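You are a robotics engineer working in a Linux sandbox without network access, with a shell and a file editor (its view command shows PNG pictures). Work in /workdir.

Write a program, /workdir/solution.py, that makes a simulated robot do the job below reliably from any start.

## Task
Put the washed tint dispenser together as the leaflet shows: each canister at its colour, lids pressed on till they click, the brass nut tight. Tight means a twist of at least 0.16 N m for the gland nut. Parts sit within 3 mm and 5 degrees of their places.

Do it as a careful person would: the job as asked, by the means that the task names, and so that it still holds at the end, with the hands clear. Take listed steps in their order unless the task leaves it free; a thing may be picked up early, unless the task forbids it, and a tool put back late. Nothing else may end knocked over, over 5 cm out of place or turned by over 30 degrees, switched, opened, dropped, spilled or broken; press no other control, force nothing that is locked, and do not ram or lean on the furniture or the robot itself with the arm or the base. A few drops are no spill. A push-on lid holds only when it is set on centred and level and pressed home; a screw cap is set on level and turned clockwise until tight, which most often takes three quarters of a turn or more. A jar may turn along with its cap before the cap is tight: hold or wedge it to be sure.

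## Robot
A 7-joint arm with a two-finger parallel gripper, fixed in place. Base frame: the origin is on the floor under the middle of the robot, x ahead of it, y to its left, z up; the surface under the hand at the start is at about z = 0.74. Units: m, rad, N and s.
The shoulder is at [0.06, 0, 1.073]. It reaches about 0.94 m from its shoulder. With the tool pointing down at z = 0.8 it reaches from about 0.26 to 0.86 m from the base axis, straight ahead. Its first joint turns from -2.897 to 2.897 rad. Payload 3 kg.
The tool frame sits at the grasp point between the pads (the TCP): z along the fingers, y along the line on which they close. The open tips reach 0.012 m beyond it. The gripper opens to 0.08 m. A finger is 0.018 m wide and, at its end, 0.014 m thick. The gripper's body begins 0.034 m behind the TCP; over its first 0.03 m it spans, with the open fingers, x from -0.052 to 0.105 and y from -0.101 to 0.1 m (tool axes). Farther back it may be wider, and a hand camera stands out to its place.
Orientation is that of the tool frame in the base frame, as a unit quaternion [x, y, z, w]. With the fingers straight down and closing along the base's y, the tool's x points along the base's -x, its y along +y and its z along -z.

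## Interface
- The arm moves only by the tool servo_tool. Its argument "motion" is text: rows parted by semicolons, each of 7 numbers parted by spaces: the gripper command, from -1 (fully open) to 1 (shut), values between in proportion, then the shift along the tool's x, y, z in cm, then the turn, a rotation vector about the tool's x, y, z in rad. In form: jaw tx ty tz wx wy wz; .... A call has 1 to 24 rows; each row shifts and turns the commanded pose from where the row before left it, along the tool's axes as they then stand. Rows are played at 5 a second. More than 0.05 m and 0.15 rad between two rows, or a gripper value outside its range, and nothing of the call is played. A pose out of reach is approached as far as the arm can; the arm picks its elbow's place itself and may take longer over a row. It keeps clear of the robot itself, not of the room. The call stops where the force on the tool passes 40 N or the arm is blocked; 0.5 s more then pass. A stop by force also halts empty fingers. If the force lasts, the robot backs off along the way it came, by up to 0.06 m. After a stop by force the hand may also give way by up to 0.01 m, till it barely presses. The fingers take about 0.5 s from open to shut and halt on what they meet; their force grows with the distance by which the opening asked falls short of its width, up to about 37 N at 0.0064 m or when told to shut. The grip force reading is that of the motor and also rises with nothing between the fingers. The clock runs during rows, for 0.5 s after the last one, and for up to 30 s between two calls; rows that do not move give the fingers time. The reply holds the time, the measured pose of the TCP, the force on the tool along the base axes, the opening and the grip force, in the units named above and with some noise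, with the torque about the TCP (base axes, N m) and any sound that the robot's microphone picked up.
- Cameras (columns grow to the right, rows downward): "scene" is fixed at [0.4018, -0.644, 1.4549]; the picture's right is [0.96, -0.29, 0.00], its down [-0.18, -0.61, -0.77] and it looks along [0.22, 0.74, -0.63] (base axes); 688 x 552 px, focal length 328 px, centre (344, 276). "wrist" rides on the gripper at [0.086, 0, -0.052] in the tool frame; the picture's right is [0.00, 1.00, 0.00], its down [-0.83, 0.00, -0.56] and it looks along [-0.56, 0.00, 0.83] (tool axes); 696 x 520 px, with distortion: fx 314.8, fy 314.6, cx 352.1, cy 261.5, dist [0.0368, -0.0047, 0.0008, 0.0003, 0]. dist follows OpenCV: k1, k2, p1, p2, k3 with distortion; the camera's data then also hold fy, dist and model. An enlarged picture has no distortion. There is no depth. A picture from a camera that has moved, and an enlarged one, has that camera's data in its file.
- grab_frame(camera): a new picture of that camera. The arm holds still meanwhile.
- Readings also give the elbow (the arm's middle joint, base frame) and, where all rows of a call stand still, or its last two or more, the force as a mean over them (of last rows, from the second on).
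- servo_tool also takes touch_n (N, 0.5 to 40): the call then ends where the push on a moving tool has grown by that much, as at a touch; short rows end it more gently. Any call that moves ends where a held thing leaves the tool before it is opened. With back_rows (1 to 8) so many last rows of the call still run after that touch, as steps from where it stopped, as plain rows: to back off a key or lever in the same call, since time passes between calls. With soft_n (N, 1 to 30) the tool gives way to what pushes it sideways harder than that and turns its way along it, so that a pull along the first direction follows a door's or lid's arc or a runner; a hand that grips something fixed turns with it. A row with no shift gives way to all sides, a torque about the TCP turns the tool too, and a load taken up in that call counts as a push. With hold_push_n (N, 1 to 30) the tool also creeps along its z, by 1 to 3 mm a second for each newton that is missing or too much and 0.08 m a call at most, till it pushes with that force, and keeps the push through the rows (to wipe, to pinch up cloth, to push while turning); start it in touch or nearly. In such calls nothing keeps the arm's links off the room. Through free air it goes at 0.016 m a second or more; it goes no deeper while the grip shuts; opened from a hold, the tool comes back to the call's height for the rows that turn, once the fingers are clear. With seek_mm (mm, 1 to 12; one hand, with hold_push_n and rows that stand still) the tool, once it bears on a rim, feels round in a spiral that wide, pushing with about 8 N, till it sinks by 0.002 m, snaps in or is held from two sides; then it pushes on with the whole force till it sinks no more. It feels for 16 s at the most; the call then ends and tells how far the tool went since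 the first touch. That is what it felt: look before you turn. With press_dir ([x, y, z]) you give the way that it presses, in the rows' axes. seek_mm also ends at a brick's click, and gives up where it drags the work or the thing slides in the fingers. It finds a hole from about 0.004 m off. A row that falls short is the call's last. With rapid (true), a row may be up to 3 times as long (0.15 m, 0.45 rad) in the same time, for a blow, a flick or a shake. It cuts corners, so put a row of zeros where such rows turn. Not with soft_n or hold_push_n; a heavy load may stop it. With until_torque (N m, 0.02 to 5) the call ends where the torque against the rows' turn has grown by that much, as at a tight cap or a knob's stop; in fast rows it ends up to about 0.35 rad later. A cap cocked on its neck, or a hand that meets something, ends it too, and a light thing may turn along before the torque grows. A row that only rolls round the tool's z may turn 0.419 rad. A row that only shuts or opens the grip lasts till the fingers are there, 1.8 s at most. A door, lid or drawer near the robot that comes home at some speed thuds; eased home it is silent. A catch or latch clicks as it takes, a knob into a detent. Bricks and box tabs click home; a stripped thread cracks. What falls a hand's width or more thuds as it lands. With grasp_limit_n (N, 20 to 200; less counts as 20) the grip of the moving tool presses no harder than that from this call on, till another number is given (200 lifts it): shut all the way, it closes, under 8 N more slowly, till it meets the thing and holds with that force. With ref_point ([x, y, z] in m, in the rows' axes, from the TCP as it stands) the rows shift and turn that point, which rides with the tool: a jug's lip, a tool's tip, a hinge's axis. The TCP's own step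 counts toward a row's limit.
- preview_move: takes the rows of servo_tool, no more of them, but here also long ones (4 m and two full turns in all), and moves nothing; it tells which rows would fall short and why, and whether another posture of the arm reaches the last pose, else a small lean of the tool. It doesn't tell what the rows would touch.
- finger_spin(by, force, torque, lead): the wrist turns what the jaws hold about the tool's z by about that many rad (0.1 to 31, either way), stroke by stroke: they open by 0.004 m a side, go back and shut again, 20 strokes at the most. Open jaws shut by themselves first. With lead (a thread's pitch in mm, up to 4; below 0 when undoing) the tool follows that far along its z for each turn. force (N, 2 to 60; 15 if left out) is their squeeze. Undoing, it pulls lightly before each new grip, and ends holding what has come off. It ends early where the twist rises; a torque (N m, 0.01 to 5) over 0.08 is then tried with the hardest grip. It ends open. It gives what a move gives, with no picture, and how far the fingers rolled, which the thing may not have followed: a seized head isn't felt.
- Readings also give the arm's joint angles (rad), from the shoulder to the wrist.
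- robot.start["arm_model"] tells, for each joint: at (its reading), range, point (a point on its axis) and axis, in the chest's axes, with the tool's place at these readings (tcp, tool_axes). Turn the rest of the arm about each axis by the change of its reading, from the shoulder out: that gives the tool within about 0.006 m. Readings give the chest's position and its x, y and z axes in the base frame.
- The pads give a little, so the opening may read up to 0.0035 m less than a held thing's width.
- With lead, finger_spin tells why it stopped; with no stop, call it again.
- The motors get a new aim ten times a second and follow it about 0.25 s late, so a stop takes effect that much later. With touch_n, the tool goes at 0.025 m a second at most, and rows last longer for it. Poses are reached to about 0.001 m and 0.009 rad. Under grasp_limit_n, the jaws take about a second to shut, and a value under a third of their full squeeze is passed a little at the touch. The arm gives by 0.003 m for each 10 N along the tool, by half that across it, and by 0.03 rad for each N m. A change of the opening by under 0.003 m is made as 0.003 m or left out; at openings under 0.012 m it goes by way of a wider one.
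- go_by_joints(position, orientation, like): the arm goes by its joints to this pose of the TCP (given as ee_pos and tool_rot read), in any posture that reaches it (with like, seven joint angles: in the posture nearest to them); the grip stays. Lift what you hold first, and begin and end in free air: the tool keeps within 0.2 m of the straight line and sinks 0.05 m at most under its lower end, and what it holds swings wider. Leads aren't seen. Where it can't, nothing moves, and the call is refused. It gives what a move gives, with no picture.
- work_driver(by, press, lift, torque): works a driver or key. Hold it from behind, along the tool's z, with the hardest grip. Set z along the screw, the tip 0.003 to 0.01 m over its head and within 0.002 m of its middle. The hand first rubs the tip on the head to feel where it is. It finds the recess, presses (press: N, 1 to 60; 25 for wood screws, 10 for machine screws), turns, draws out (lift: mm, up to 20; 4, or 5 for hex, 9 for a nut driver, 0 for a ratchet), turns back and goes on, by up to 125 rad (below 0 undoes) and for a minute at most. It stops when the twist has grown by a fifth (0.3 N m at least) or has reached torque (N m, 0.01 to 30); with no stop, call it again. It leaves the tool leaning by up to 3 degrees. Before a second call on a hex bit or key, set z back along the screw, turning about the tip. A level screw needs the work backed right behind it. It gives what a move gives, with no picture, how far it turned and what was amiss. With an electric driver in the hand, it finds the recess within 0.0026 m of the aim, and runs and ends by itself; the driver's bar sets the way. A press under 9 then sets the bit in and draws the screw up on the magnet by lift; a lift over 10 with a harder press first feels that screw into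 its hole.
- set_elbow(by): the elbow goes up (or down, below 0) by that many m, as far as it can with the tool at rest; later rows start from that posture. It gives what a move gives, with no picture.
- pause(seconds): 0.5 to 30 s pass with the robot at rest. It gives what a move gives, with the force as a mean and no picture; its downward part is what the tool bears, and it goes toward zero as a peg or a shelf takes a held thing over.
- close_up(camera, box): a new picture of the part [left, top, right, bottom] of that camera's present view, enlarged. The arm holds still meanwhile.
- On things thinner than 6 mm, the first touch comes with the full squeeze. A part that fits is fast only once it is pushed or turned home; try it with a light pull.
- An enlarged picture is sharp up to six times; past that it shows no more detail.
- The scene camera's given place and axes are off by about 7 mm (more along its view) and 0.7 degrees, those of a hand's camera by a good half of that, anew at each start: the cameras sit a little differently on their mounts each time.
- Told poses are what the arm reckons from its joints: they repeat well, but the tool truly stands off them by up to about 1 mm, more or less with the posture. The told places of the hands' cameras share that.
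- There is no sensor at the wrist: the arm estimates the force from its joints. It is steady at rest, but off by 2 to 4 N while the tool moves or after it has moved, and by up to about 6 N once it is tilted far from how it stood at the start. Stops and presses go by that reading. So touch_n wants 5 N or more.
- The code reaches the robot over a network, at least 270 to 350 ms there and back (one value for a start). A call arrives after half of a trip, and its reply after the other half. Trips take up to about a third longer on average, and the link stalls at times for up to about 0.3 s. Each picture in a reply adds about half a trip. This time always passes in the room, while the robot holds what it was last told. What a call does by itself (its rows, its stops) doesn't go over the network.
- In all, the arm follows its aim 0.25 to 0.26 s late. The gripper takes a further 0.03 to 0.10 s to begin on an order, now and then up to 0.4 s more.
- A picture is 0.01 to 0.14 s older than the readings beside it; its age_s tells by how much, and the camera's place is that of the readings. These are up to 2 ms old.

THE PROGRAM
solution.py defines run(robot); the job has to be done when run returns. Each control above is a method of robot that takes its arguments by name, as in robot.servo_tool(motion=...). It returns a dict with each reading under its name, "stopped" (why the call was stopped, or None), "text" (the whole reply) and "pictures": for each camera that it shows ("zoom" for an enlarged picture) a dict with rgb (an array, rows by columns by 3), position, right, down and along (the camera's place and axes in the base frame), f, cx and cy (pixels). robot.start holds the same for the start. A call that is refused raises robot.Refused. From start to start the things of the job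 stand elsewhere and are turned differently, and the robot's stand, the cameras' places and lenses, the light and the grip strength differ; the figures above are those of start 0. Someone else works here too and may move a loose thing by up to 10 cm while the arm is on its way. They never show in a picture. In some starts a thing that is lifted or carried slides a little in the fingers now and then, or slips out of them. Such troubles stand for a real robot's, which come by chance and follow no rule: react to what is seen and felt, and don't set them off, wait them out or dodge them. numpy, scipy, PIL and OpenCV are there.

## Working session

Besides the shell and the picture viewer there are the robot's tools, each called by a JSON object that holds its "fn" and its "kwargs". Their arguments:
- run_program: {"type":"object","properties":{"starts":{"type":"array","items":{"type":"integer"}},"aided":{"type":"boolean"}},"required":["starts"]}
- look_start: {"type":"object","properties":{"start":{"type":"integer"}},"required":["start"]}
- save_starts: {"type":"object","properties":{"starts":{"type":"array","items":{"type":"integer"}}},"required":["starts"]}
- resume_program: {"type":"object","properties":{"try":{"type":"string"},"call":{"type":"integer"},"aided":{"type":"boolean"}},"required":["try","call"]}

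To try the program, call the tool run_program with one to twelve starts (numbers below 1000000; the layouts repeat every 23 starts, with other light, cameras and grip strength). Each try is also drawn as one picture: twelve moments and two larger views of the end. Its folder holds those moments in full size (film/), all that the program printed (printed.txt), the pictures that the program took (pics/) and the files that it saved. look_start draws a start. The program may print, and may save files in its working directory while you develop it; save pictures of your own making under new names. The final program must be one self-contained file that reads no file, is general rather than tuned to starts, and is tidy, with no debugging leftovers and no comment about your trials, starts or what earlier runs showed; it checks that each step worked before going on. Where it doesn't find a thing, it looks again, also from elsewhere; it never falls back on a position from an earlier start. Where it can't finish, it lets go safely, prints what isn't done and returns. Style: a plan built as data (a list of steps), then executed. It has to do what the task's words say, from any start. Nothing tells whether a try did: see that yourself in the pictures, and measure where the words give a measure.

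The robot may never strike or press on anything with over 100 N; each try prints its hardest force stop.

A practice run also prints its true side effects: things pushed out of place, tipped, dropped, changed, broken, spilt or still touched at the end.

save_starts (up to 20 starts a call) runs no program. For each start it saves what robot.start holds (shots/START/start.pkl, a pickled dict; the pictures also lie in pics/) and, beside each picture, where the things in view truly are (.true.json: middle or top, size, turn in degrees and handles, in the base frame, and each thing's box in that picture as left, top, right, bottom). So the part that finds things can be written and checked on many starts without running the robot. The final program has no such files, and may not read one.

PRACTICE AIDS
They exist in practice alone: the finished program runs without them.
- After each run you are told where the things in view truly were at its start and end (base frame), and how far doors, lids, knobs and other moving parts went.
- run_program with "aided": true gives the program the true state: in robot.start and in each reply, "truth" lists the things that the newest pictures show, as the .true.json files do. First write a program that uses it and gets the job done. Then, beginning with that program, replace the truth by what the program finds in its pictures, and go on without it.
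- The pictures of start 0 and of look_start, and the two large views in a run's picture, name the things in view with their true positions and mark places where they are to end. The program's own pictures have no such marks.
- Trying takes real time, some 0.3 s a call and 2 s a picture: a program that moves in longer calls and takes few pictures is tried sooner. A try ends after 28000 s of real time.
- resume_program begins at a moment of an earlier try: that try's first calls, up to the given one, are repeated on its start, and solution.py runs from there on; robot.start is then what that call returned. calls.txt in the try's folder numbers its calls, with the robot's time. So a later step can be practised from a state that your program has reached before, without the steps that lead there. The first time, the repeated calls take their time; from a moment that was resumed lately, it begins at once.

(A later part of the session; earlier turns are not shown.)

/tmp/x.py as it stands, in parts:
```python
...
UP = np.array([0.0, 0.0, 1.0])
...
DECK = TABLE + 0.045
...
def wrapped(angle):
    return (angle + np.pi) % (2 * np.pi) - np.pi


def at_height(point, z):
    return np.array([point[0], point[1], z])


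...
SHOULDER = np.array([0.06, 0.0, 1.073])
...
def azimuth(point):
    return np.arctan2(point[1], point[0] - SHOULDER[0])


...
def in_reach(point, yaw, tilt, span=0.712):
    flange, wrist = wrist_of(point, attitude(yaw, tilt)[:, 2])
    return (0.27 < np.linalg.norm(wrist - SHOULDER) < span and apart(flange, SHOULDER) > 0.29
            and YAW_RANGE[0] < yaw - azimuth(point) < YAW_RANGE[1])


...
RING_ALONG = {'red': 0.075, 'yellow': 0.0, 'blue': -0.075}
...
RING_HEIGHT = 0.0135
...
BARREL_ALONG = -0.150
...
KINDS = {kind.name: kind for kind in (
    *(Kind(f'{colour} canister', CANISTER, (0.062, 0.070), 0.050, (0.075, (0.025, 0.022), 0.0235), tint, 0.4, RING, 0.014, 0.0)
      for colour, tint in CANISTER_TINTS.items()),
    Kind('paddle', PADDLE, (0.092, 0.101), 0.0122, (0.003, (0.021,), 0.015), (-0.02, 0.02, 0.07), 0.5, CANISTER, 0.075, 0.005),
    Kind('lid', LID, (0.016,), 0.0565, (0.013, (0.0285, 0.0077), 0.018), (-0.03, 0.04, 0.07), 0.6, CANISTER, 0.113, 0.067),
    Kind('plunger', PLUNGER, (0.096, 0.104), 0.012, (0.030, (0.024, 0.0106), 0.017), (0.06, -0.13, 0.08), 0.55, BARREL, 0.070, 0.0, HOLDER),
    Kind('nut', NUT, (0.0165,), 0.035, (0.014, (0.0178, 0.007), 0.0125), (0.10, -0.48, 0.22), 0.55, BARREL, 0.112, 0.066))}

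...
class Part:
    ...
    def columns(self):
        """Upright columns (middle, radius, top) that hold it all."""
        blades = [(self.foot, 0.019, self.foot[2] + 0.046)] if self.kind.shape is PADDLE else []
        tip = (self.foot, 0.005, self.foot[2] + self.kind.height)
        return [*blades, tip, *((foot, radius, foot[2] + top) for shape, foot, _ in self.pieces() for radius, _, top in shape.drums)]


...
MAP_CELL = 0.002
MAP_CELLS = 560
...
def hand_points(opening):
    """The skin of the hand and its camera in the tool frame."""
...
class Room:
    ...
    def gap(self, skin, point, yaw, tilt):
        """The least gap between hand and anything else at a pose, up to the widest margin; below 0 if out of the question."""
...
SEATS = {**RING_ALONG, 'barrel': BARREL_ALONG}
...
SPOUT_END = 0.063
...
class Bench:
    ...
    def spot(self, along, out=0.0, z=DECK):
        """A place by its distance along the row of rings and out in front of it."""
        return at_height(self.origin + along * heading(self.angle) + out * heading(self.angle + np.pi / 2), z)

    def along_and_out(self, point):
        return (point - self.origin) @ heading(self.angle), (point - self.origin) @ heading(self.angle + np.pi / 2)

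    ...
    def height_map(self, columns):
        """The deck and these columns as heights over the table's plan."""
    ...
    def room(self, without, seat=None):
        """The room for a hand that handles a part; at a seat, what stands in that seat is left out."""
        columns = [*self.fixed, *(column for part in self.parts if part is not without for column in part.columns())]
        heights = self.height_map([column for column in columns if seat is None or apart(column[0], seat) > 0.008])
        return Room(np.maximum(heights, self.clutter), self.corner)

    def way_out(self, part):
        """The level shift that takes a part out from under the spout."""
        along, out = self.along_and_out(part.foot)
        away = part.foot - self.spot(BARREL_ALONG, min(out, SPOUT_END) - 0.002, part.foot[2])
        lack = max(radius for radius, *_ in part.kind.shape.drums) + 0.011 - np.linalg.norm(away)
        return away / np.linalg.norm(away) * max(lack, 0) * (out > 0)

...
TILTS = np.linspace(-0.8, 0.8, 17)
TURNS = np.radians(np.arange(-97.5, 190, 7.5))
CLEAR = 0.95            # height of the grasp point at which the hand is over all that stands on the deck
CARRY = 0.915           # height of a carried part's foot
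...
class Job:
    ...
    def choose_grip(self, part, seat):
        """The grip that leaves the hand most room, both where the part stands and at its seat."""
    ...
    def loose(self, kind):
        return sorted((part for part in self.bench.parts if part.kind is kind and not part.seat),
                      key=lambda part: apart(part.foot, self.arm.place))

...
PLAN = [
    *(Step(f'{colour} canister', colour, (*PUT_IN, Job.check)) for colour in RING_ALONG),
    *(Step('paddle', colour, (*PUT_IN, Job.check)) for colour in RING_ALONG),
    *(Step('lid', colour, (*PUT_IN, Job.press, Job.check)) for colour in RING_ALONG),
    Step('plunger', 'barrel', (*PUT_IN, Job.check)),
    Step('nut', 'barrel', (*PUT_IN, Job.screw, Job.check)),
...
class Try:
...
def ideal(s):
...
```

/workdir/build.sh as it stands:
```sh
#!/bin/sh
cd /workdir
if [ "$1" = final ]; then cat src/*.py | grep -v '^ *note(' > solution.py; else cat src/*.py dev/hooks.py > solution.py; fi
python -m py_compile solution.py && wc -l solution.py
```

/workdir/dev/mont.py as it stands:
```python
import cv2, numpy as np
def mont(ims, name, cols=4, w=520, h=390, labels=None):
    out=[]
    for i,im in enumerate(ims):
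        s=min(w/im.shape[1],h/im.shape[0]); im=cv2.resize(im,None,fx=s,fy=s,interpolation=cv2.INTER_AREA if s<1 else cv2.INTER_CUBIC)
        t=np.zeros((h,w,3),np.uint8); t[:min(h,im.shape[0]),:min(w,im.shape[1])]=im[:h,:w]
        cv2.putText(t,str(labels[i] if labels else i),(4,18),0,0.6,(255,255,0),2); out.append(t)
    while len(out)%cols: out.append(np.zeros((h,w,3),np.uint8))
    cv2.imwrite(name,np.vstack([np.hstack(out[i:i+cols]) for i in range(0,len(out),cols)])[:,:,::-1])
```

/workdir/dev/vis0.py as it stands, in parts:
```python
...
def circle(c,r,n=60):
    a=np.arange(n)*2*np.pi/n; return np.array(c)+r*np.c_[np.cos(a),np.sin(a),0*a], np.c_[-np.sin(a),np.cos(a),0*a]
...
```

```bash
cd /workdir && cat src/f_job.py
```

```text
# ---------------------------------------------------------------- the work

TILTS = np.linspace(-0.8, 0.8, 17)
TURNS = np.radians(np.arange(-97.5, 190, 7.5))
CLEAR = 0.95            # height of the grasp point at which the hand is over all that stands on the deck
CARRY = 0.915           # height of a carried part's foot
LEAST_GAP = 0.0015
SEATED = 0.002          # how far over its place a part may stop
NUT_GRASP = 0.0805      # height of the grasp point over the deck for turning the nut, with the palm just over the rod
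NUT_TIGHT = 0.060       # height of the tight nut over the deck
NUT_TORQUE = 0.27


def best_yaw(room, skin, points, tilt, top, shunned=()):
    """The cost and yaw of the best way for the hand to stand at these points, and to rise from them to a height."""
    def cost(yaw):
        if not in_reach(at_height(points[-1], top), yaw, tilt):
            return np.inf
        gap = min(room.gap(skin, point, yaw, tilt) for point in points)
        return ((np.exp(-gap / 0.003) if gap >= LEAST_GAP else np.inf) + 0.01 * abs(yaw - azimuth(points[0]) - 0.5)
                + sum(0.5 * np.cos(yaw - other) ** 8 for other in shunned))

    return min((cost(yaw), yaw) for yaw in azimuth(points[0]) + TURNS)


@dataclass(frozen=True)
class Grip:
    cost: float
    height: float = 0.0
    opening: float = 0.0
    tilt: float = 0.0
    yaw: float = 0.0
    seat_yaw: float = 0.0


class Job:
    """The actions that the steps of the plan are made of. Each raises Trouble where it does not come out right."""

    def __init__(self, robot):
        self.arm = Arm(robot)
        self.bench = Bench(self.arm)
        self.part = self.grip = self.hold = self.target = None
        self.shunned = []

    def choose_grip(self, part, seat):
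        """The grip that leaves the hand most room, both where the part stands and at its seat."""
        kind, best, way_out = part.kind, Grip(np.inf), self.bench.way_out(part)
        here, there = self.bench.room(part), self.bench.room(part, seat)
        feet = np.linspace(part.foot, part.foot + way_out, 3 if way_out.any() else 1)
        ways = [(0.25 * tilt ** 2 * (1 + (tilt > 0)) + 0.1 * rank + 0.06 * (spare < 0.01), tilt, height, spare)
                for tilt in TILTS for rank, height in enumerate(kind.grips) for spare in (0.014, 0.008)]
        for cost, tilt, height, spare in sorted(ways):
            if cost < best.cost:
                top = max(CLEAR, CARRY + height)
                pick, yaw = best_yaw(here, hand_points(kind.width + spare), feet + height * UP, tilt, top, self.shunned)
                put, seat_yaw = best_yaw(there, hand_points(kind.width + 0.008), [seat + (kind.rest + height) * UP], tilt, top)
                if cost + pick + put < best.cost:
                    best = Grip(cost + pick + put, height, kind.width + spare, tilt, yaw, seat_yaw)
        return best

    def loose(self, kind):
        return sorted((part for part in self.bench.parts if part.kind is kind and not part.seat),
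                      key=lambda part: apart(part.foot, self.arm.place))

    def find(self, step):
        """Looks down on a part of the step's kind, and picks a grip for it."""
        bench, kind = self.bench, KINDS[step.part]
        for _ in range(6):
            if not self.loose(kind):
                bench.search(kind)
            expected = self.loose(kind)[0]
            shown = bench.notice(bench.look_at(expected.foot, 0, -0.3, TRAVEL))
            for part in self.loose(kind):
                if part in shown and apart(part.foot, expected.foot) < 0.03:
                    self.part, self.grip = part, self.choose_grip(part, bench.spot(SEATS[step.seat]))
                    if self.grip.cost == np.inf:
                        raise Trouble('there is no room to take it')
                    return
            bench.parts = [part for part in bench.parts if part is not expected]
        raise Trouble('it was not found')

    def follow(self, part):
        foot, share = self.bench.locate([self.bench.look()], part.kind, part.foot)
        note('locate', share, foot - part.foot)
        if share < part.kind.proof - 0.1:
            raise Trouble('it is no longer where it was')
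        part.foot = foot

    def take(self, step):
        """Comes down on the part, looking on the way that it is still there, and shuts the fingers on it."""
        arm, part, grip, kind = self.arm, self.part, self.grip, self.part.kind
        arm.opening = grip.opening
        arm.travel(at_height(part.foot, TRAVEL), grip.yaw, grip.tilt)
        arm.move(at_height(part.foot, CLEAR), grip.yaw, grip.tilt)
        for height, pace in ((kind.height + 0.025, 0.005), (grip.height, 0.003)):
            self.follow(part)
            arm.shift(at_height(part.foot - arm.place, -0.004))
            if not arm.sink(arm.place[2] - part.foot[2] - height, pace):
                self.shunned.append(grip.yaw)
                raise Trouble('the hand touched something near it')
        if abs(arm.grip(0) - kind.width) > 0.003:
            raise Trouble('the fingers did not close on it')
        tilt = np.arcsin(-arm.axes[2, 0])
        self.hold = Hold(kind, (part.foot - arm.place) @ arm.axes @ attitude(0, tilt).T, tilt)
        note('gripped', arm.width, self.hold)

    def lift(self, step):
        arm, bench, part = self.arm, self.bench, self.part
        way_out, free = bench.way_out(part), 0.034 if part.kind.stand else 0.008
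        if way_out.any():
            arm.rise(arm.aim[2] + free)
            arm.move(arm.aim + way_out, step=0.005)
        arm.rise(max(CLEAR, CARRY + self.grip.height))
        bench.parts.remove(part)
        if part.kind.stand:
            bench.fixed.append((part.foot, 0.024, TABLE + 0.03))
        self.watch_hold()
        along, out = bench.along_and_out(part.foot)
        if out < -0.02:
            arm.travel(bench.spot(along, 0, arm.aim[2]), arm.yaw, self.hold.tilt, 0.02)

    def watch_hold(self):
        """A view with the held part's place in it, which follows any slide in the fingers."""
        view = self.bench.look()
        if abs(view.width - self.hold.kind.width) > 0.003:
            raise Trouble('it slipped out of the fingers')
        hold, share = self.hold.refitted(view)
        self.hold = hold.at_depth(self.hold.offset[2]) if abs(hold.offset[2] - self.hold.offset[2]) < 0.0015 else hold
        note('watch', view.width, hold, share, self.hold)
        view.held = [hold.pose(view.tool, view.tool_axes)]
        return view

    def held_foot(self):
        return self.hold.pose(self.arm.place, self.arm.axes)[1]

    def height_over(self, level):
        """How far the held part's foot is over a level of its seat."""
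        return self.held_foot()[2] - self.target[2] - level

    def line_up(self, step):
        """Looks at the held part and its seat together, and brings the one just over the other."""
        arm, kind, yaw, views = self.arm, self.hold.kind, self.grip.seat_yaw, []
        self.target = self.bench.spot(SEATS[step.seat])
        arm.travel(at_height(self.target, max(CLEAR, CARRY + self.grip.height)), yaw, self.hold.tilt, 0.02)
        for rise in (0.035, 0.009):
            foot = self.target + (kind.mouth + rise) * UP
            arm.move(foot - Rotation.from_rotvec(yaw * UP).apply(self.hold.offset), yaw, self.hold.tilt, 0.02)
            views.append(self.watch_hold())
            before = self.target
            self.target, share = fit(views, lambda foot, _: [(kind.guide, foot, EYE)], at_height(self.target, DECK),
                                     (0.002, 0.002, 0.0003), others=self.bench.screens(self.target))
            note('target', share, self.target - before)
        self.home_in(kind.mouth)

    def home_in(self, level):
        """Steps down to just over a level, each step taking out a part of the miss: the joints stick if they are only nudged."""
        for count in range(10):
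            miss, spare = self.target - self.held_foot(), self.height_over(level) - 0.002
            if np.hypot(*miss[:2]) < 0.0003 and spare < 0.001:
                break
            self.arm.shift(at_height(miss * (0.6 if count else 1), -np.clip(spare, 0, 0.002)))
        note('miss', count, self.target - self.held_foot())

    def lower(self, step):
        """Lets the part down into its seat. Where it sticks it is pushed, and where it bears on a rim it feels for the hole."""
        arm, kind = self.arm, self.hold.kind
        twist = 0.25 * (kind.shape is PLUNGER)
        for remedy in ({'twist': twist}, {'twist': -twist, **({} if twist else {'seek_mm': 3})}, {'seek_mm': 3}, None):
            done = arm.sink(self.height_over(kind.rest) + 0.0015, 0.002)
            note('lower', done, self.height_over(kind.rest), self.target - self.held_foot(), arm.reply['force'])
            if self.height_over(kind.rest) > SEATED and remedy:
                arm.push(10, **remedy)
                note('REMEDY', remedy, self.height_over(kind.rest), self.target - self.held_foot(), arm.reply['stopped'])
            if self.height_over(kind.rest) < SEATED:
                return
        raise Trouble('it would not go in')

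    def release(self, step):
        kind = self.hold.kind
        self.arm.grip(kind.width + 0.008)
        self.part, self.hold = Part(kind, self.target + kind.rest * UP, step.seat), None
        self.bench.parts.append(self.part)

    def press(self, step):
        """Presses the lid home with a fingertip on either side of the shaft."""
        arm, top = self.arm, self.part.foot + self.part.kind.height * UP
        corner = attitude(arm.yaw, arm.tilt) @ [0.009 * np.sign(round(arm.tilt, 1)), 0, 0.012]
        arm.rise(top[2] + 0.02)
        arm.opening = 0.026
        arm.shift(top - corner + 0.004 * UP - arm.place, 0.004)
        arm.sink(0.006, 0.002)
        for force in (18, 26, 34):
            if 'snap' not in arm.heard:
                arm.push(force)
                note('press', force, arm.heard, arm.place + corner - top, arm.reply['force'], arm.reply['stopped'])
        if 'snap' not in arm.heard:
            raise Trouble('it did not click')

    def choose_swing(self, point):
        """The tilt at which the hand can turn farthest round the nut, and the yaws from and to which it can."""
        room, skin, swings = self.bench.room(self.part, point), hand_points(self.part.kind.width + 0.008), []
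        for tilt in TILTS:
            start = None
            for yaw in azimuth(point) + TURNS:
                free = room.gap(skin, point, yaw, tilt) > 0.003 and in_reach(at_height(point, 0.93), yaw, tilt)
                start = (yaw if start is None else start) if free else None
                if free:
                    swings.append((min(yaw - start, 2.0) - 2 * abs(tilt), tilt, yaw, start))
        if not swings:
            raise Trouble('there is no room to turn it')
        return max(swings)[1:]

    def tighten(self, turn):
        """Lets the wrist turn the nut by itself. Returns whether the twist rose to the torque wanted."""
        reply = self.arm.read(self.arm.robot.finger_spin(by=turn, torque=NUT_TORQUE, lead=0.1))
        note('spin', reply['stopped'], reply.get('fingers rolled'), self.arm.place)
        self.arm.aim_here()
        return 'torque asked for' in str(reply['stopped'])

    def screw(self, step):
        """Turns the nut down till it is tight: by the wrist if the hand can stand upright, else by strokes of the leaning hand."""
        arm, point, opening = self.arm, self.target + NUT_GRASP * UP, self.part.kind.width + 0.008
        upright = in_reach(at_height(point, 0.93), azimuth(point), 0)
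        tilt, start, end = (0.0, arm.yaw, None) if upright else self.choose_swing(point)
        note('swing', tilt, start - azimuth(point), end and end - azimuth(point))
        arm.rise(0.93)
        arm.travel(arm.aim, start, tilt)
        arm.move(at_height(point, 0.93), start, tilt)
        arm.shift(at_height(point - arm.place, -0.004))
        if not arm.sink(arm.place[2] - point[2], 0.003):
            raise Trouble('the hand touched something near it')
        turned = 0.0
        while turned < 30:
            if upright:
                turned += 9
                if self.tighten(9):
                    break
                continue
            arm.move(point, start, tilt)
            arm.shift(point - arm.place)
            arm.grip(0)
            free = arm.play(arm.rows_to(arm.aim, end, tilt, 1, 0.1), until_torque=NUT_TORQUE)
            turned += start - arm.yaw
            note('stroke', turned, arm.width, arm.place - point, arm.reply['force'], arm.reply['ft_torque'], arm.reply['stopped'])
            arm.grip(opening)
            if not free or turned > 18:
                arm.move(point, (start + end) / 2, tilt)
                if self.tighten(0.2):
                    break
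        else:
            raise Trouble('it does not get tight')
        self.part.foot = self.target + NUT_TIGHT * UP

    def check(self, step):
        """Rises from the part, and sees that it sits at its place."""
        arm, part = self.arm, self.part
        arm.rise(max(0.93, part.foot[2] + part.kind.height + 0.03))
        arm.grip(FULL_OPENING)
        foot, share = fit([self.bench.look()], lambda foot, _: [(part.kind.shape, foot, EYE)], part.foot, (0.002, 0.002, 0.004),
                          others=[*self.bench.screens(part.foot), (part.kind.guide, self.target, EYE)])
        note('check', share, foot - part.foot)
        self.withdraw()

    def withdraw(self):
        self.arm.rise(CLEAR)
        self.arm.move(drawn_in(at_height(self.arm.aim, TRAVEL), self.arm.yaw, self.arm.tilt), step=0.045)

    def recover(self, step):
        """Gets clear after a trouble. Returns the action to go on from."""
        arm = self.arm
        if self.hold and abs(arm.grip(0) - self.hold.kind.width) < 0.003:
            arm.rise(max(CLEAR, CARRY + self.grip.height))
            return step.actions.index(Job.line_up)
        self.hold = None
        if self.part:
            arm.grip(self.part.kind.width + 0.008)
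        if self.part and self.part.seat:
            return step.actions.index(Job.release) + 1
        self.withdraw()
        return 0

    def do(self, step):
        self.part, self.shunned, self.arm.heard, first = None, [], '', 0
        for _ in range(6):
            try:
                for action in step.actions[first:]:
                    action(self, step)
                return
            except Trouble as trouble:
                print(f'{step.part} at {step.seat}: {trouble}')
                note('TROUBLE', trouble, self.arm.place)
                first = self.recover(step)
        raise Trouble('it failed again and again')


@dataclass(frozen=True)
class Step:
    part: str
    seat: str
    actions: tuple


PUT_IN = (Job.find, Job.take, Job.lift, Job.line_up, Job.lower, Job.release)
PLAN = [
    *(Step(f'{colour} canister', colour, (*PUT_IN, Job.check)) for colour in RING_ALONG),
    *(Step('paddle', colour, (*PUT_IN, Job.check)) for colour in RING_ALONG),
    *(Step('lid', colour, (*PUT_IN, Job.press, Job.check)) for colour in RING_ALONG),
    Step('plunger', 'barrel', (*PUT_IN, Job.check)),
    Step('nut', 'barrel', (*PUT_IN, Job.screw, Job.check)),
]


def run(robot):
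    job = Job(robot)
    job.bench.survey()
    for step in PLAN:
        job.do(step)
```

```bash
cd /workdir && cat dev/hooks.py dev/off.py dev/show.py dev/t5.py; ls dev runs
```

```text
import pickle, traceback
LOG = open('log.txt', 'w'); REPLIES = []; STATE = []
def fmt(v):
    if isinstance(v, Hold): return '<%.1f %.1f %.1f t%.3f>' % (*(1000 * v.offset), v.tilt)
    if isinstance(v, np.ndarray): return '[' + ' '.join('%.1f' % (1000 * x) for x in v) + ']'
    if isinstance(v, (float, np.floating)): return '%.3f' % v if abs(v) > 0.1 else '%.4f' % v
    return str(v)[:110]
def note(*a): LOG.write('%d ' % len(REPLIES) + ' '.join(fmt(v) for v in a) + '\n'); LOG.flush()
class Spy:
    def __init__(s, robot): s.r = robot; s.start = robot.start; s.Refused = robot.Refused
    def __getattr__(s, name):
        def call(**kw):
            rep = getattr(s.r, name)(**kw)
            REPLIES.append((name, kw, {k: v for k, v in rep.items() if k not in ('pictures', 'text')}))
            if rep.get('heard'): note('HEARD', rep['heard'])
            return rep
        return call
def wrap(action):
    def inner(job, step):
        STATE.append((len(REPLIES), action.__name__, step.part, step.seat, pickle.dumps(dict(
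            parts=[(p.kind.name, p.foot, p.seat) for p in job.bench.parts], target=job.target, grip=job.grip and job.grip.__dict__,
            hold=job.hold and (job.hold.offset, job.hold.tilt), part=job.part and job.part.foot))))
        if action.__name__ == 'find': note('=====', step.part, step.seat)
        JOB[:] = [job]
        out = action(job, step)
        if action.__name__ == 'find':
            g = job.grip; note('grip', job.part.foot, 'cost %.2f h%.3f o%.3f t%.1f' % (g.cost, g.height, g.opening, g.tilt), 'turn %.1f %.1f' % (g.yaw - azimuth(job.part.foot), g.seat_yaw - azimuth(job.bench.spot(SEATS[step.seat]))))
        return out
    inner.__name__ = action.__name__
    return inner
JOB = []; WRAPPED = {}
for st in PLAN:
    for a in st.actions: WRAPPED.setdefault(a, wrap(a))
PLAN = [replace(st, actions=tuple(WRAPPED[a] for a in st.actions)) for st in PLAN]
for a, w in WRAPPED.items(): setattr(Job, a.__name__, w)
_run = run
def run(robot):
    try: _run(Spy(robot))
    except Exception: print(traceback.format_exc()[-900:])
    finally:
        b = JOB[0].bench if JOB else None
        pickle.dump(dict(model=robot.start.get('arm_model'), replies=REPLIES, state=STATE, bench=b and dict(origin=b.origin, angle=b.angle, mount=b.mount, grey=b.grey, corner=b.corner, fixed=b.fixed, clutter=b.clutter.astype(np.float16))), open('log.pkl', 'wb'))
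import glob, json, sys, time, os
sys.path.insert(0,'/workdir/dev')
from mont import mont
np.set_printoptions(precision=4, suppress=True, linewidth=170)
def load(path):
    pic=json.load(open(path[:-4]+'.json')); pic['rgb']=cv2.imread(path)[:,:,::-1].copy(); return pic
CAMERA_AXES = np.array([[0.0, -0.827, -0.5622], [1.0, 0.0, 0.0], [0.0, -0.5622, 0.827]])
def fake(pic,width):
    A=Rotation.from_matrix(np.c_[pic['right'],pic['down'],pic['along']]@CAMERA_AXES.T)
    return {'pictures':{'wrist':pic},'ee_pos':pic['position']-A.apply(CAMERA_PLACE),'tool_rot':A.as_quat(),'gripper_width':width}
def views_of(run,mount=np.zeros(6),width=0.08):
    out=[]
    for f in sorted(glob.glob(run+'/pics/*_wrist.png')):
        pic=load(f); v=View(fake(pic,width),mount); v.rgb=pic['rgb']; v.name=os.path.basename(f); out.append(v)
    return out
def truth_of(s):
    out={}
    for c in ('scene','wrist'):
        for t in json.load(open(f'/workdir/shots/{s%23}/pics/000_{c}.true.json'))['things']: out[(t['name'],tuple(t['centre']))]=t
    return list(out.values())
def draw(v,pieces,im=None,others=(),k=1):
    im=cv2.resize(v.rgb,None,fx=k,fy=k,interpolation=cv2.INTER_CUBIC) if im is None else im
    for shape,foot,axes in pieces:
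        P,T=outline(v,shape,foot,axes,others)
        for u in v.project(foot+P@axes.T): cv2.circle(im,tuple(np.int32(np.round(((u+0.5)*k-0.5)*16))),14,(0,255,0),-1,cv2.LINE_AA,4)
    return im
RUNS={int(r.split('start')[1]):r for r in sorted(glob.glob('/workdir/runs/02[01]_*'))}
import pickle
class Try:
    def __init__(s,run):
        s.dir=glob.glob(f'/workdir/runs/{run}')[0]; d=pickle.load(open(s.dir+'/log.pkl','rb')); s.R=d['replies']; s.S=[(*e[:4],pickle.loads(e[4])) for e in d['state']]; s.b=d['bench']
        s.frames=[i for i,r in enumerate(s.R) if r[0]=='grab_frame']; s.files=dict(zip(s.frames,sorted(f for f in glob.glob(s.dir+'/pics/*_wrist.png') if '000_' not in f)))
    def reading(s,i):
        while 'ee_pos' not in s.R[i][2]: i-=1
        return s.R[i][2]
    def view(s,i):
        pic=load(s.files[i]); v=View({**s.reading(i),'pictures':{'wrist':pic}},s.b['mount']); v.rgb=pic['rgb']; return v
    def bench(s,call):
        B=Bench(None); B.__dict__.update(s.b); B.clutter=B.clutter.astype(np.float32)
        st=[e for e in s.S if e[0]<=call][-1][4]; B.parts=[Part(KINDS[n],f,seat) for n,f,seat in st['parts']]; return B,st
def note(*a): pass
import pickle,sys,glob
d=pickle.load(open(glob.glob('/workdir/runs/'+sys.argv[1])[0]+'/log.pkl','rb'))
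for i in range(int(sys.argv[2]),min(int(sys.argv[3]),len(d['replies']))):
    n,kw,r=d['replies'][i]
    if n=='grab_frame': print(i+1,'pic'); continue
    m=kw.get('motion','').split(';'); k={a:b for a,b in kw.items() if a not in('motion','position','orientation','like')}
    print(i+1,n[:5],len(m),' '.join('%.2f'%float(v) for v in m[0].split()),k,r['ee_pos'],'F',r['force'],'w',r['gripper_width'],r['joint angles'] if len(sys.argv)>4 else '',(r['stopped'] or '')[:90])
NAMES={'red tint canister':'red canister','yellow tint canister':'yellow canister','blue tint canister':'blue canister','stirring paddle':'paddle','canister lid':'lid','pump plunger':'plunger','gland nut':'nut'}
def disp(s):
    st=pickle.load(open(f'shots/{s}/start.pkl','rb')); v=View(st,np.zeros(6))
    sc,o,a=spot_dispenser(v,(0.6,0.15),0.55); a=np.round(a/(np.pi/4))*np.pi/4
    if abs(a-np.pi/2)<0.1: o=np.array([0.7147+np.round((o[0]-0.71)/0.1)*0.1,-0.1635+np.round((o[1]+0.1635)/0.05)*0.05,0])
    elif abs(a)<0.1: o=np.array([0.5865,-0.0155,0])
    else:
        u,w=heading(a),heading(a+np.pi/2); r=np.array([0.656,0.4956,0]); d=at_height(o,0)-r; o=r+u*np.round(d@u/0.05)*0.05+w*np.round((d@w-0.004)/0.05)*0.05
    return at_height(o,DECK),a,st
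def ideal(s):
    o,a,st=disp(s)
    class R: start=st
    J=Job(R); B=J.bench; B.origin,B.angle=o,a; B.corner=o[:2]-MAP_CELL*MAP_CELLS/2
    B.fixed=[(B.spot(x),0.030,DECK+RING_HEIGHT) for x in RING_ALONG.values()]+[(B.spot(BARREL_ALONG,out),0.0045,DECK+0.035) for out in np.linspace(0.015,SPOUT_END,17)]+[(B.spot(BARREL_ALONG),0.0135,DECK+0.07)]
    B.clutter=B.height_map([(B.spot(0.3685,0.06*k-0.005),0.012,0.877 if k<2 else 0.822) for k in range(4)]+[(B.spot(x,-0.12-d),0.006,TABLE+d*2.2) for x in np.arange(-0.22,0.22,0.008) for d in np.arange(0,0.12,0.008)])
    B.clutter[B.clutter==np.float32(DECK)]=0
    B.parts=[Part(KINDS[NAMES[t['name']]],at_height(t['centre'],KINDS[NAMES[t['name']]].floor)) for t in truth_of(s) if t['name'] in NAMES]
    return J,B
if __name__=='__main__':
  for s in map(int,sys.argv[1:]) if sys.argv[1:] else range(23):
    J,B=ideal(s); out=[]; t=time.time()
    for step in PLAN:
        if not J.loose(KINDS[step.part]): continue
        p=J.loose(KINDS[step.part])[0]; seat=B.spot(SEATS[step.seat]); g=J.choose_grip(p,seat)
        if g.cost>0.15 or B.way_out(p).any(): out.append('%s %.2f t%.1f out%.0f'%(step.part.split()[-1],g.cost,g.tilt,1000*np.linalg.norm(B.way_out(p))))
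        p.foot=seat+p.kind.rest*UP; p.seat='x'; J.part=p
    pt=seat+NUT_GRASP*UP
    if not in_reach(at_height(pt,0.93),azimuth(pt),0): tl,a,b=J.choose_swing(pt); out.append('SWING t%.1f %.1f..%.1f'%(tl,a-azimuth(pt),b-azimuth(pt)))
    print(s,len(B.parts),'%.0fs'%(time.time()-t),'; '.join(out),flush=True)
dev:
ba.py
cal.pkl
cloud10.pkl
cloud13.pkl
cloud16.pkl
cloud2.pkl
cloud3.pkl
cloud6.pkl
e1.py
e2.py
e3.py
e4.py
e5.py
e6.py
e7.py
e8.py
hooks.py
lib0.py
m1.py
m2.py
m3.py
mont.py
off.py
rows.pkl
s1.py
s2.py
s3.py
s4.py
s5.py
s6.py
s7.py
show.py
t1.py
t2.py
t3.py
t3b.py
t4.py
t5.py
t6.py
t7.py
t8.py
vis0.py

runs:
002_start1
004_start1
005_start1
006_start1
007_start1
008_start1
009_start1
010_start1
011_start1
012_start1
013_start1
014_start1
015_start13
015_start8
016_start5
017_start5
018_start8
019_start8
020_start13
020_start8
021_start10
021_start15
021_start16
021_start17
021_start2
021_start3
021_start5
021_start6
022_start20
023_start1
024_start1
025_start1
026_start0
026_start13
026_start16
026_start2
026_start4
026_start6
027_start6
```

```bash
cd /workdir && cat > dev/t9.py <<'EOF'
def drawmap(s):
    J,B=ideal(s)
    h=np.maximum(B.height_map([*B.fixed,*(c for p in B.parts for c in p.columns())]),B.clutter)
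    im=cv2.applyColorMap(np.uint8(((h-0.74)/0.16).clip(0,1)*255),cv2.COLORMAP_JET)
    out=[]
    for step in PLAN:
        if not J.loose(KINDS[step.part]): continue
        p=J.loose(KINDS[step.part])[0]; seat=B.spot(SEATS[step.seat]); g=J.choose_grip(p,seat)
        if g.cost>0.5:
            c=tuple(np.int32((p.foot[:2]-B.corner)/MAP_CELL)[::-1]); cv2.circle(im,c,22,(255,255,255),1)
            out.append((step.part,step.seat,p.foot,B.along_and_out(p.foot),np.hypot(*(p.foot[:2]-SHOULDER[:2])),np.hypot(*(seat[:2]-SHOULDER[:2])),g))
        p.foot=seat+p.kind.rest*UP; p.seat='x'; J.part=p
    print(s,B.origin,np.degrees(B.angle))
    for o in out: print('   ',o)
    im=im[::-1,::-1][80:480,80:480].copy(); cv2.putText(im,str(s),(5,20),0,0.7,(255,255,255),2); return im
ims=[drawmap(s) for s in (2,13,19,22,16,3)]
cv2.imwrite('/tmp/m.png',np.vstack([np.hstack(ims[:3]),np.hstack(ims[3:])]))
EOF
cat src/*.py dev/off.py > /tmp/x.py; sed '/^if __name__/,$d' dev/t5.py >> /tmp/x.py; cat dev/t9.py >> /tmp/x.py; python /tmp/x.py
```

```text
2 [0.5853 0.4956 0.7855] 135.0
    ('lid', 'blue', array([0.538 , 0.447 , 0.7405]), (np.float64(-0.0009267893856536501), np.float64(0.06780398974567874)), np.float64(0.6544409828242728), np.float64(0.7282322842385064), Grip(cost=inf, height=0.0, opening=0.0, tilt=0.0, yaw=0.0, seat_yaw=0.0))
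13 [ 0.5865 -0.0155  0.7855] 0.0
    ('yellow canister', 'yellow', array([ 0.806 , -0.188 ,  0.7405]), (np.float64(0.21950000000000003), np.float64(-0.1725)), np.float64(0.7693243789195816), np.float64(0.5267281082304228), Grip(cost=inf, height=0.0, opening=0.0, tilt=0.0, yaw=0.0, seat_yaw=0.0))
19 [ 0.7147 -0.1135  0.7855] 90.0
    ('yellow canister', 'yellow', array([0.891 , 0.138 , 0.7405]), (np.float64(0.2515), np.float64(-0.17629999999999998)), np.float64(0.8423805553311401), np.float64(0.6644654543315252), Grip(cost=inf, height=0.0, opening=0.0, tilt=0.0, yaw=0.0, seat_yaw=0.0))
22 [ 0.5865 -0.0155  0.7855] 0.0
    ('yellow canister', 'yellow', array([ 0.792 , -0.181 ,  0.7405]), (np.float64(0.20550000000000002), np.float64(-0.16549999999999998)), np.float64(0.7540457545799194), np.float64(0.5267281082304228), Grip(cost=inf, height=0.0, opening=0.0, tilt=0.0, yaw=0.0, seat_yaw=0.0))
16 [0.8147 0.1865 0.7855] 90.0
    ('nut', 'barrel', array([0.745 , 0.036 , 0.7405]), (np.float64(-0.15050000000000002), np.float64(0.06969999999999997)), np.float64(0.6859453330987828), np.float64(0.7555821199578507), Grip(cost=inf, height=0.0, opening=0.0, tilt=0.0, yaw=0.0, seat_yaw=0.0))
3 [0.656  0.4956 0.7855] 135.0
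    ('nut', 'barrel', array([0.624 , 0.437 , 0.7405]), (np.float64(-0.01880904037956214), np.float64(0.06406387437550122)), np.float64(0.71348791160047), np.float64(0.802890662699062), Grip(cost=np.float64(0.5697900537214022), height=0.0165, opening=0.049, tilt=np.float64(0.30000000000000004), yaw=np.float64(1.0518983681891791), seat_yaw=np.float64(1.5537487418323943)))
```

View /tmp/m.png

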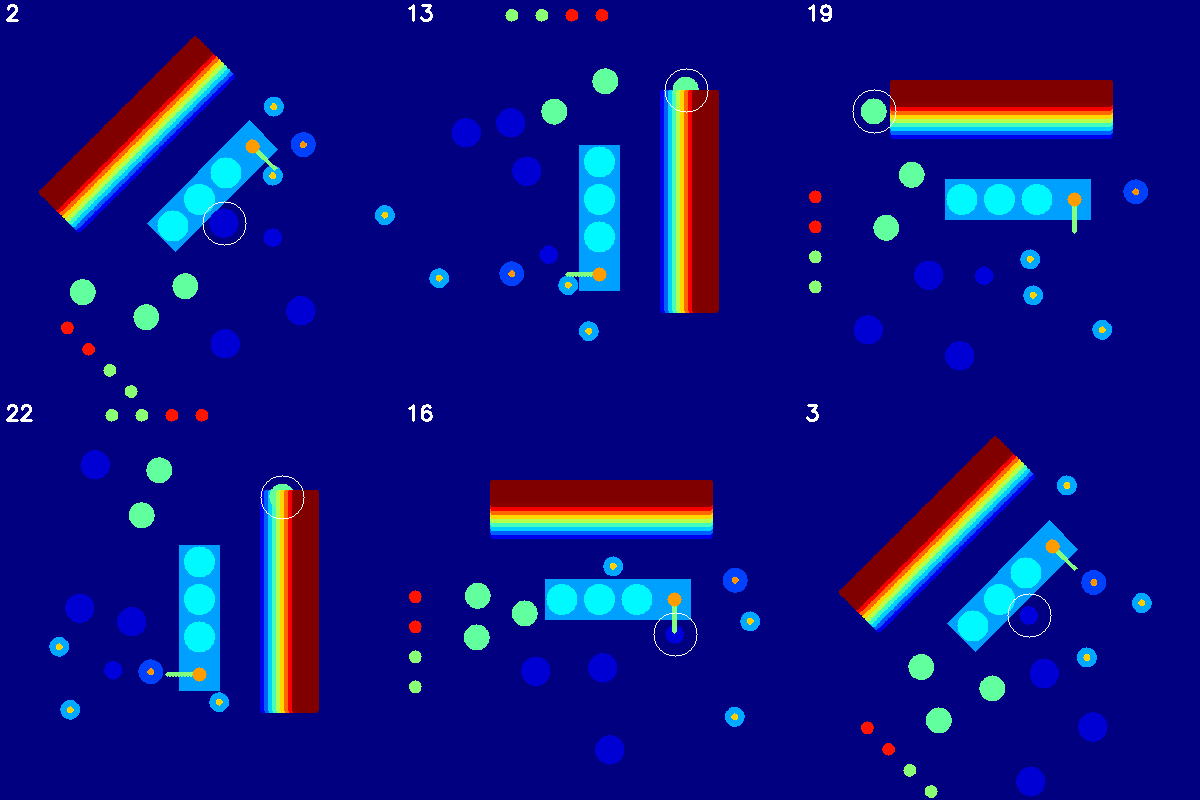

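```bash
cd /workdir && cat > dev/t10.py <<'EOF'
def table(J,B,p,seat):
    kind=p.kind; here,there=B.room(p),B.room(p,seat); wo=B.way_out(p)
    feet=np.linspace(p.foot,p.foot+wo,3 if wo.any() else 1); h=kind.grips[0]; top=max(CLEAR,CARRY+h)
    for tilt in TILTS:
        sk=hand_points(kind.width+0.008)
        a=max((min(here.gap(sk,f+h*UP,y,tilt) for f in feet) if in_reach(at_height(p.foot,top),y,tilt) else -1,y) for y in azimuth(p.foot)+TURNS)
        b=max((there.gap(sk,seat+(kind.rest+h)*UP,y,tilt) if in_reach(at_height(seat,top),y,tilt) else -1,y) for y in azimuth(seat)+TURNS)
        print('  t%.1f pick %.1f (turn %.1f, rel row %.1f) put %.1f (%.1f)'%(tilt,1000*a[0],a[1]-azimuth(p.foot),wrapped(a[1]-B.angle),1000*b[0],b[1]-azimuth(seat)))
for s,name in ((2,'lid'),(16,'nut')):
    J,B=ideal(s); T=Try('026_start%d'%s); print(s,'ideal',B.origin,'real',T.b['origin'],T.b['angle'],B.angle)
    B.origin,B.angle=T.b['origin'],T.b['angle']; B.corner=B.origin[:2]-MAP_CELL*MAP_CELLS/2
    B.fixed=[(B.spot(x),0.030,DECK+RING_HEIGHT) for x in RING_ALONG.values()]+[(B.spot(BARREL_ALONG,out),0.0045,DECK+0.035) for out in np.linspace(0.015,SPOUT_END,17)]+[(B.spot(BARREL_ALONG),0.0135,DECK+0.07)]
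    for step in PLAN:
        p=J.loose(KINDS[step.part])[0]; seat=B.spot(SEATS[step.seat])
        if step.part==name and abs(B.along_and_out(p.foot)[1])<0.075: print(B.along_and_out(p.foot)); table(J,B,p,seat)
        p.foot=seat+p.kind.rest*UP; p.seat='x'; J.part=p
EOF
cat src/*.py dev/off.py > /tmp/x.py; sed '/^if __name__/,$d' dev/t5.py >> /tmp/x.py; cat dev/t10.py >> /tmp/x.py; python /tmp/x.py
```

```text
2 ideal [0.5853 0.4956 0.7855] real [0.5857 0.4962 0.7853] 2.355621694658042 2.356194490192345
(np.float64(-0.001138383038853625), np.float64(0.06852423727093465))
  t-0.8 pick -1000.0 (turn 3.3, rel row 1.7) put 7.0 (-1.3)
  t-0.7 pick -1000.0 (turn 3.3, rel row 1.7) put 13.9 (-1.2)
  t-0.6 pick -1000.0 (turn 3.3, rel row 1.7) put 16.0 (-1.2)
  t-0.5 pick -1000.0 (turn 3.3, rel row 1.7) put 16.0 (-1.0)
  t-0.4 pick -1000.0 (turn 3.3, rel row 1.7) put 16.0 (2.4)
  t-0.3 pick -1000.0 (turn 3.3, rel row 1.7) put 16.0 (2.4)
  t-0.2 pick 0.0 (turn 3.3, rel row 1.7) put 16.0 (2.5)
  t-0.1 pick 0.0 (turn 3.3, rel row 1.7) put 16.0 (2.5)
  t0.0 pick 0.0 (turn 3.3, rel row 1.7) put 16.0 (2.5)
  t0.1 pick 0.0 (turn 3.3, rel row 1.7) put 16.0 (2.4)
  t0.2 pick 0.0 (turn 3.3, rel row 1.7) put 16.0 (2.4)
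  t0.3 pick -1000.0 (turn 3.3, rel row 1.7) put 16.0 (2.4)
  t0.4 pick -1000.0 (turn 3.3, rel row 1.7) put 16.0 (2.4)
  t0.5 pick -1000.0 (turn 3.3, rel row 1.7) put 16.0 (2.1)
  t0.6 pick -1000.0 (turn 3.3, rel row 1.7) put 16.0 (1.3)
  t0.7 pick -1000.0 (turn 3.3, rel row 1.7) put 16.0 (1.3)
  t0.8 pick -1000.0 (turn 3.3, rel row 1.7) put 13.1 (1.3)
16 ideal [0.8147 0.1865 0.7855] real [0.8148 0.1882 0.7849] 1.5718610290675255 1.5707963267948966
(np.float64(-0.15214723949509443), np.float64(0.0699235651677825))
  t-0.8 pick -1000.0 (turn 3.3, rel row 1.8) put 16.0 (-1.4)
  t-0.7 pick -1000.0 (turn 3.3, rel row 1.8) put 16.0 (-1.4)
  t-0.6 pick -1000.0 (turn 3.3, rel row 1.8) put 16.0 (-1.3)
  t-0.5 pick -1000.0 (turn 3.3, rel row 1.8) put 16.0 (-1.3)
  t-0.4 pick -1000.0 (turn 3.3, rel row 1.8) put 16.0 (2.1)
  t-0.3 pick 0.0 (turn 3.3, rel row 1.8) put 16.0 (2.2)
  t-0.2 pick 0.0 (turn 3.3, rel row 1.8) put 16.0 (2.2)
  t-0.1 pick 0.0 (turn 3.3, rel row 1.8) put 16.0 (2.4)
  t0.0 pick 0.0 (turn 3.3, rel row 1.8) put 16.0 (2.4)
  t0.1 pick 0.0 (turn 3.3, rel row 1.8) put 16.0 (2.4)
  t0.2 pick 0.0 (turn 3.3, rel row 1.8) put 16.0 (2.4)
  t0.3 pick 0.0 (turn 3.3, rel row 1.8) put 16.0 (2.1)
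  t0.4 pick -1000.0 (turn 3.3, rel row 1.8) put 16.0 (2.0)
  t0.5 pick -1000.0 (turn 3.3, rel row 1.8) put 16.0 (1.8)
  t0.6 pick -1000.0 (turn 3.3, rel row 1.8) put 16.0 (1.8)
  t0.7 pick -1000.0 (turn 3.3, rel row 1.8) put 16.0 (1.7)
  t0.8 pick -1000.0 (turn 3.3, rel row 1.8) put 16.0 (1.7)
```

```bash
cd /workdir && sed -i "s/Kind('lid', LID, (0.016,)/Kind('lid', LID, (0.016, 0.018)/; s/Kind('nut', NUT, (0.0165,)/Kind('nut', NUT, (0.0165, 0.018)/" src/d_parts.py && sed -i 's/h=kind.grips\[0\]/h=kind.grips[1]/' dev/t10.py && cat src/*.py dev/off.py > /tmp/x.py; sed '/^if __name__/,$d' dev/t5.py >> /tmp/x.py; cat dev/t10.py >> /tmp/x.py; python /tmp/x.py; sed -i 's/np.arange(-0.22,0.22,0.008)/np.arange(-0.2,0.13,0.008)/' dev/t5.py;  cat src/*.py dev/off.py dev/t5.py > /tmp/x.py; python /tmp/x.py
```

```text
2 ideal [0.5853 0.4956 0.7855] real [0.5857 0.4962 0.7853] 2.355621694658042 2.356194490192345
(np.float64(-0.001138383038853625), np.float64(0.06852423727093465))
  t-0.8 pick 4.0 (turn 3.3, rel row 1.7) put 9.0 (-1.3)
  t-0.7 pick 0.0 (turn 3.3, rel row 1.7) put 15.9 (-1.2)
  t-0.6 pick 0.0 (turn 3.3, rel row 1.7) put 16.0 (-1.2)
  t-0.5 pick 0.0 (turn 3.3, rel row 1.7) put 16.0 (-1.0)
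  t-0.4 pick 0.0 (turn 3.3, rel row 1.7) put 16.0 (2.4)
  t-0.3 pick 0.0 (turn 3.3, rel row 1.7) put 16.0 (2.4)
  t-0.2 pick 0.0 (turn 3.3, rel row 1.7) put 16.0 (2.5)
  t-0.1 pick 0.0 (turn 3.3, rel row 1.7) put 16.0 (2.5)
  t0.0 pick 0.0 (turn 3.3, rel row 1.7) put 16.0 (2.5)
  t0.1 pick 0.0 (turn 3.3, rel row 1.7) put 16.0 (2.4)
  t0.2 pick 0.0 (turn 3.3, rel row 1.7) put 16.0 (2.4)
  t0.3 pick 4.0 (turn 0.1, rel row -1.5) put 16.0 (2.4)
  t0.4 pick 10.0 (turn 0.0, rel row -1.6) put 16.0 (2.4)
  t0.5 pick 14.0 (turn 0.0, rel row -1.6) put 16.0 (2.1)
  t0.6 pick -1000.0 (turn 3.3, rel row 1.7) put 16.0 (1.3)
  t0.7 pick -1000.0 (turn 3.3, rel row 1.7) put 16.0 (1.3)
  t0.8 pick -1000.0 (turn 3.3, rel row 1.7) put 14.0 (1.3)
16 ideal [0.8147 0.1865 0.7855] real [0.8148 0.1882 0.7849] 1.5718610290675255 1.5707963267948966
(np.float64(-0.15214723949509443), np.float64(0.0699235651677825))
  t-0.8 pick 14.0 (turn 3.1, rel row 1.6) put 16.0 (-1.4)
  t-0.7 pick 12.0 (turn 3.1, rel row 1.6) put 16.0 (-1.4)
  t-0.6 pick 1.0 (turn 3.3, rel row 1.8) put 16.0 (-1.3)
  t-0.5 pick 0.0 (turn 3.3, rel row 1.8) put 16.0 (-1.3)
  t-0.4 pick 0.0 (turn 3.3, rel row 1.8) put 16.0 (2.1)
  t-0.3 pick 0.0 (turn 3.3, rel row 1.8) put 16.0 (2.2)
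  t-0.2 pick 0.0 (turn 3.3, rel row 1.8) put 16.0 (2.4)
  t-0.1 pick 0.0 (turn 3.3, rel row 1.8) put 16.0 (2.4)
  t0.0 pick 0.0 (turn 3.3, rel row 1.8) put 16.0 (2.4)
  t0.1 pick 0.0 (turn 3.3, rel row 1.8) put 16.0 (2.4)
  t0.2 pick 0.0 (turn 3.3, rel row 1.8) put 16.0 (2.4)
  t0.3 pick 0.0 (turn 3.3, rel row 1.8) put 16.0 (2.1)
  t0.4 pick 0.0 (turn 3.3, rel row 1.8) put 16.0 (2.0)
  t0.5 pick 0.0 (turn 2.9, rel row 1.4) put 16.0 (1.8)
  t0.6 pick -1000.0 (turn 3.3, rel row 1.8) put 16.0 (1.8)
  t0.7 pick -1000.0 (turn 3.3, rel row 1.8) put 16.0 (1.7)
  t0.8 pick -1000.0 (turn 3.3, rel row 1.8) put 16.0 (1.7)
0 11 2s 
1 11 2s 
2 11 4s paddle 0.13 t-0.2 out17; lid 0.25 t0.5 out0
3 11 3s paddle 0.28 t-0.7 out0; nut 0.28 t0.5 out0; SWING t0.1 -0.3..-1.2
4 11 2s 
5 11 2s SWING t-0.2 3.0..2.1
6 11 2s 
7 11 2s 
8 11 2s SWING t0.3 -0.3..-0.8
9 11 2s SWING t0.1 -0.3..-1.2
10 11 1s 
11 11 2s 
12 11 2s 
13 11 2s paddle 0.06 t-0.1 out10
14 11 1s 
15 11 3s paddle 0.15 t0.1 out23
16 11 4s nut 0.31 t-0.7 out20
17 11 2s 
18 11 2s 
19 11 2s 
20 11 2s 
21 11 2s 
22 11 2s 
```

```bash
cd /workdir && ./build.sh
```

```text
1117 solution.py
```

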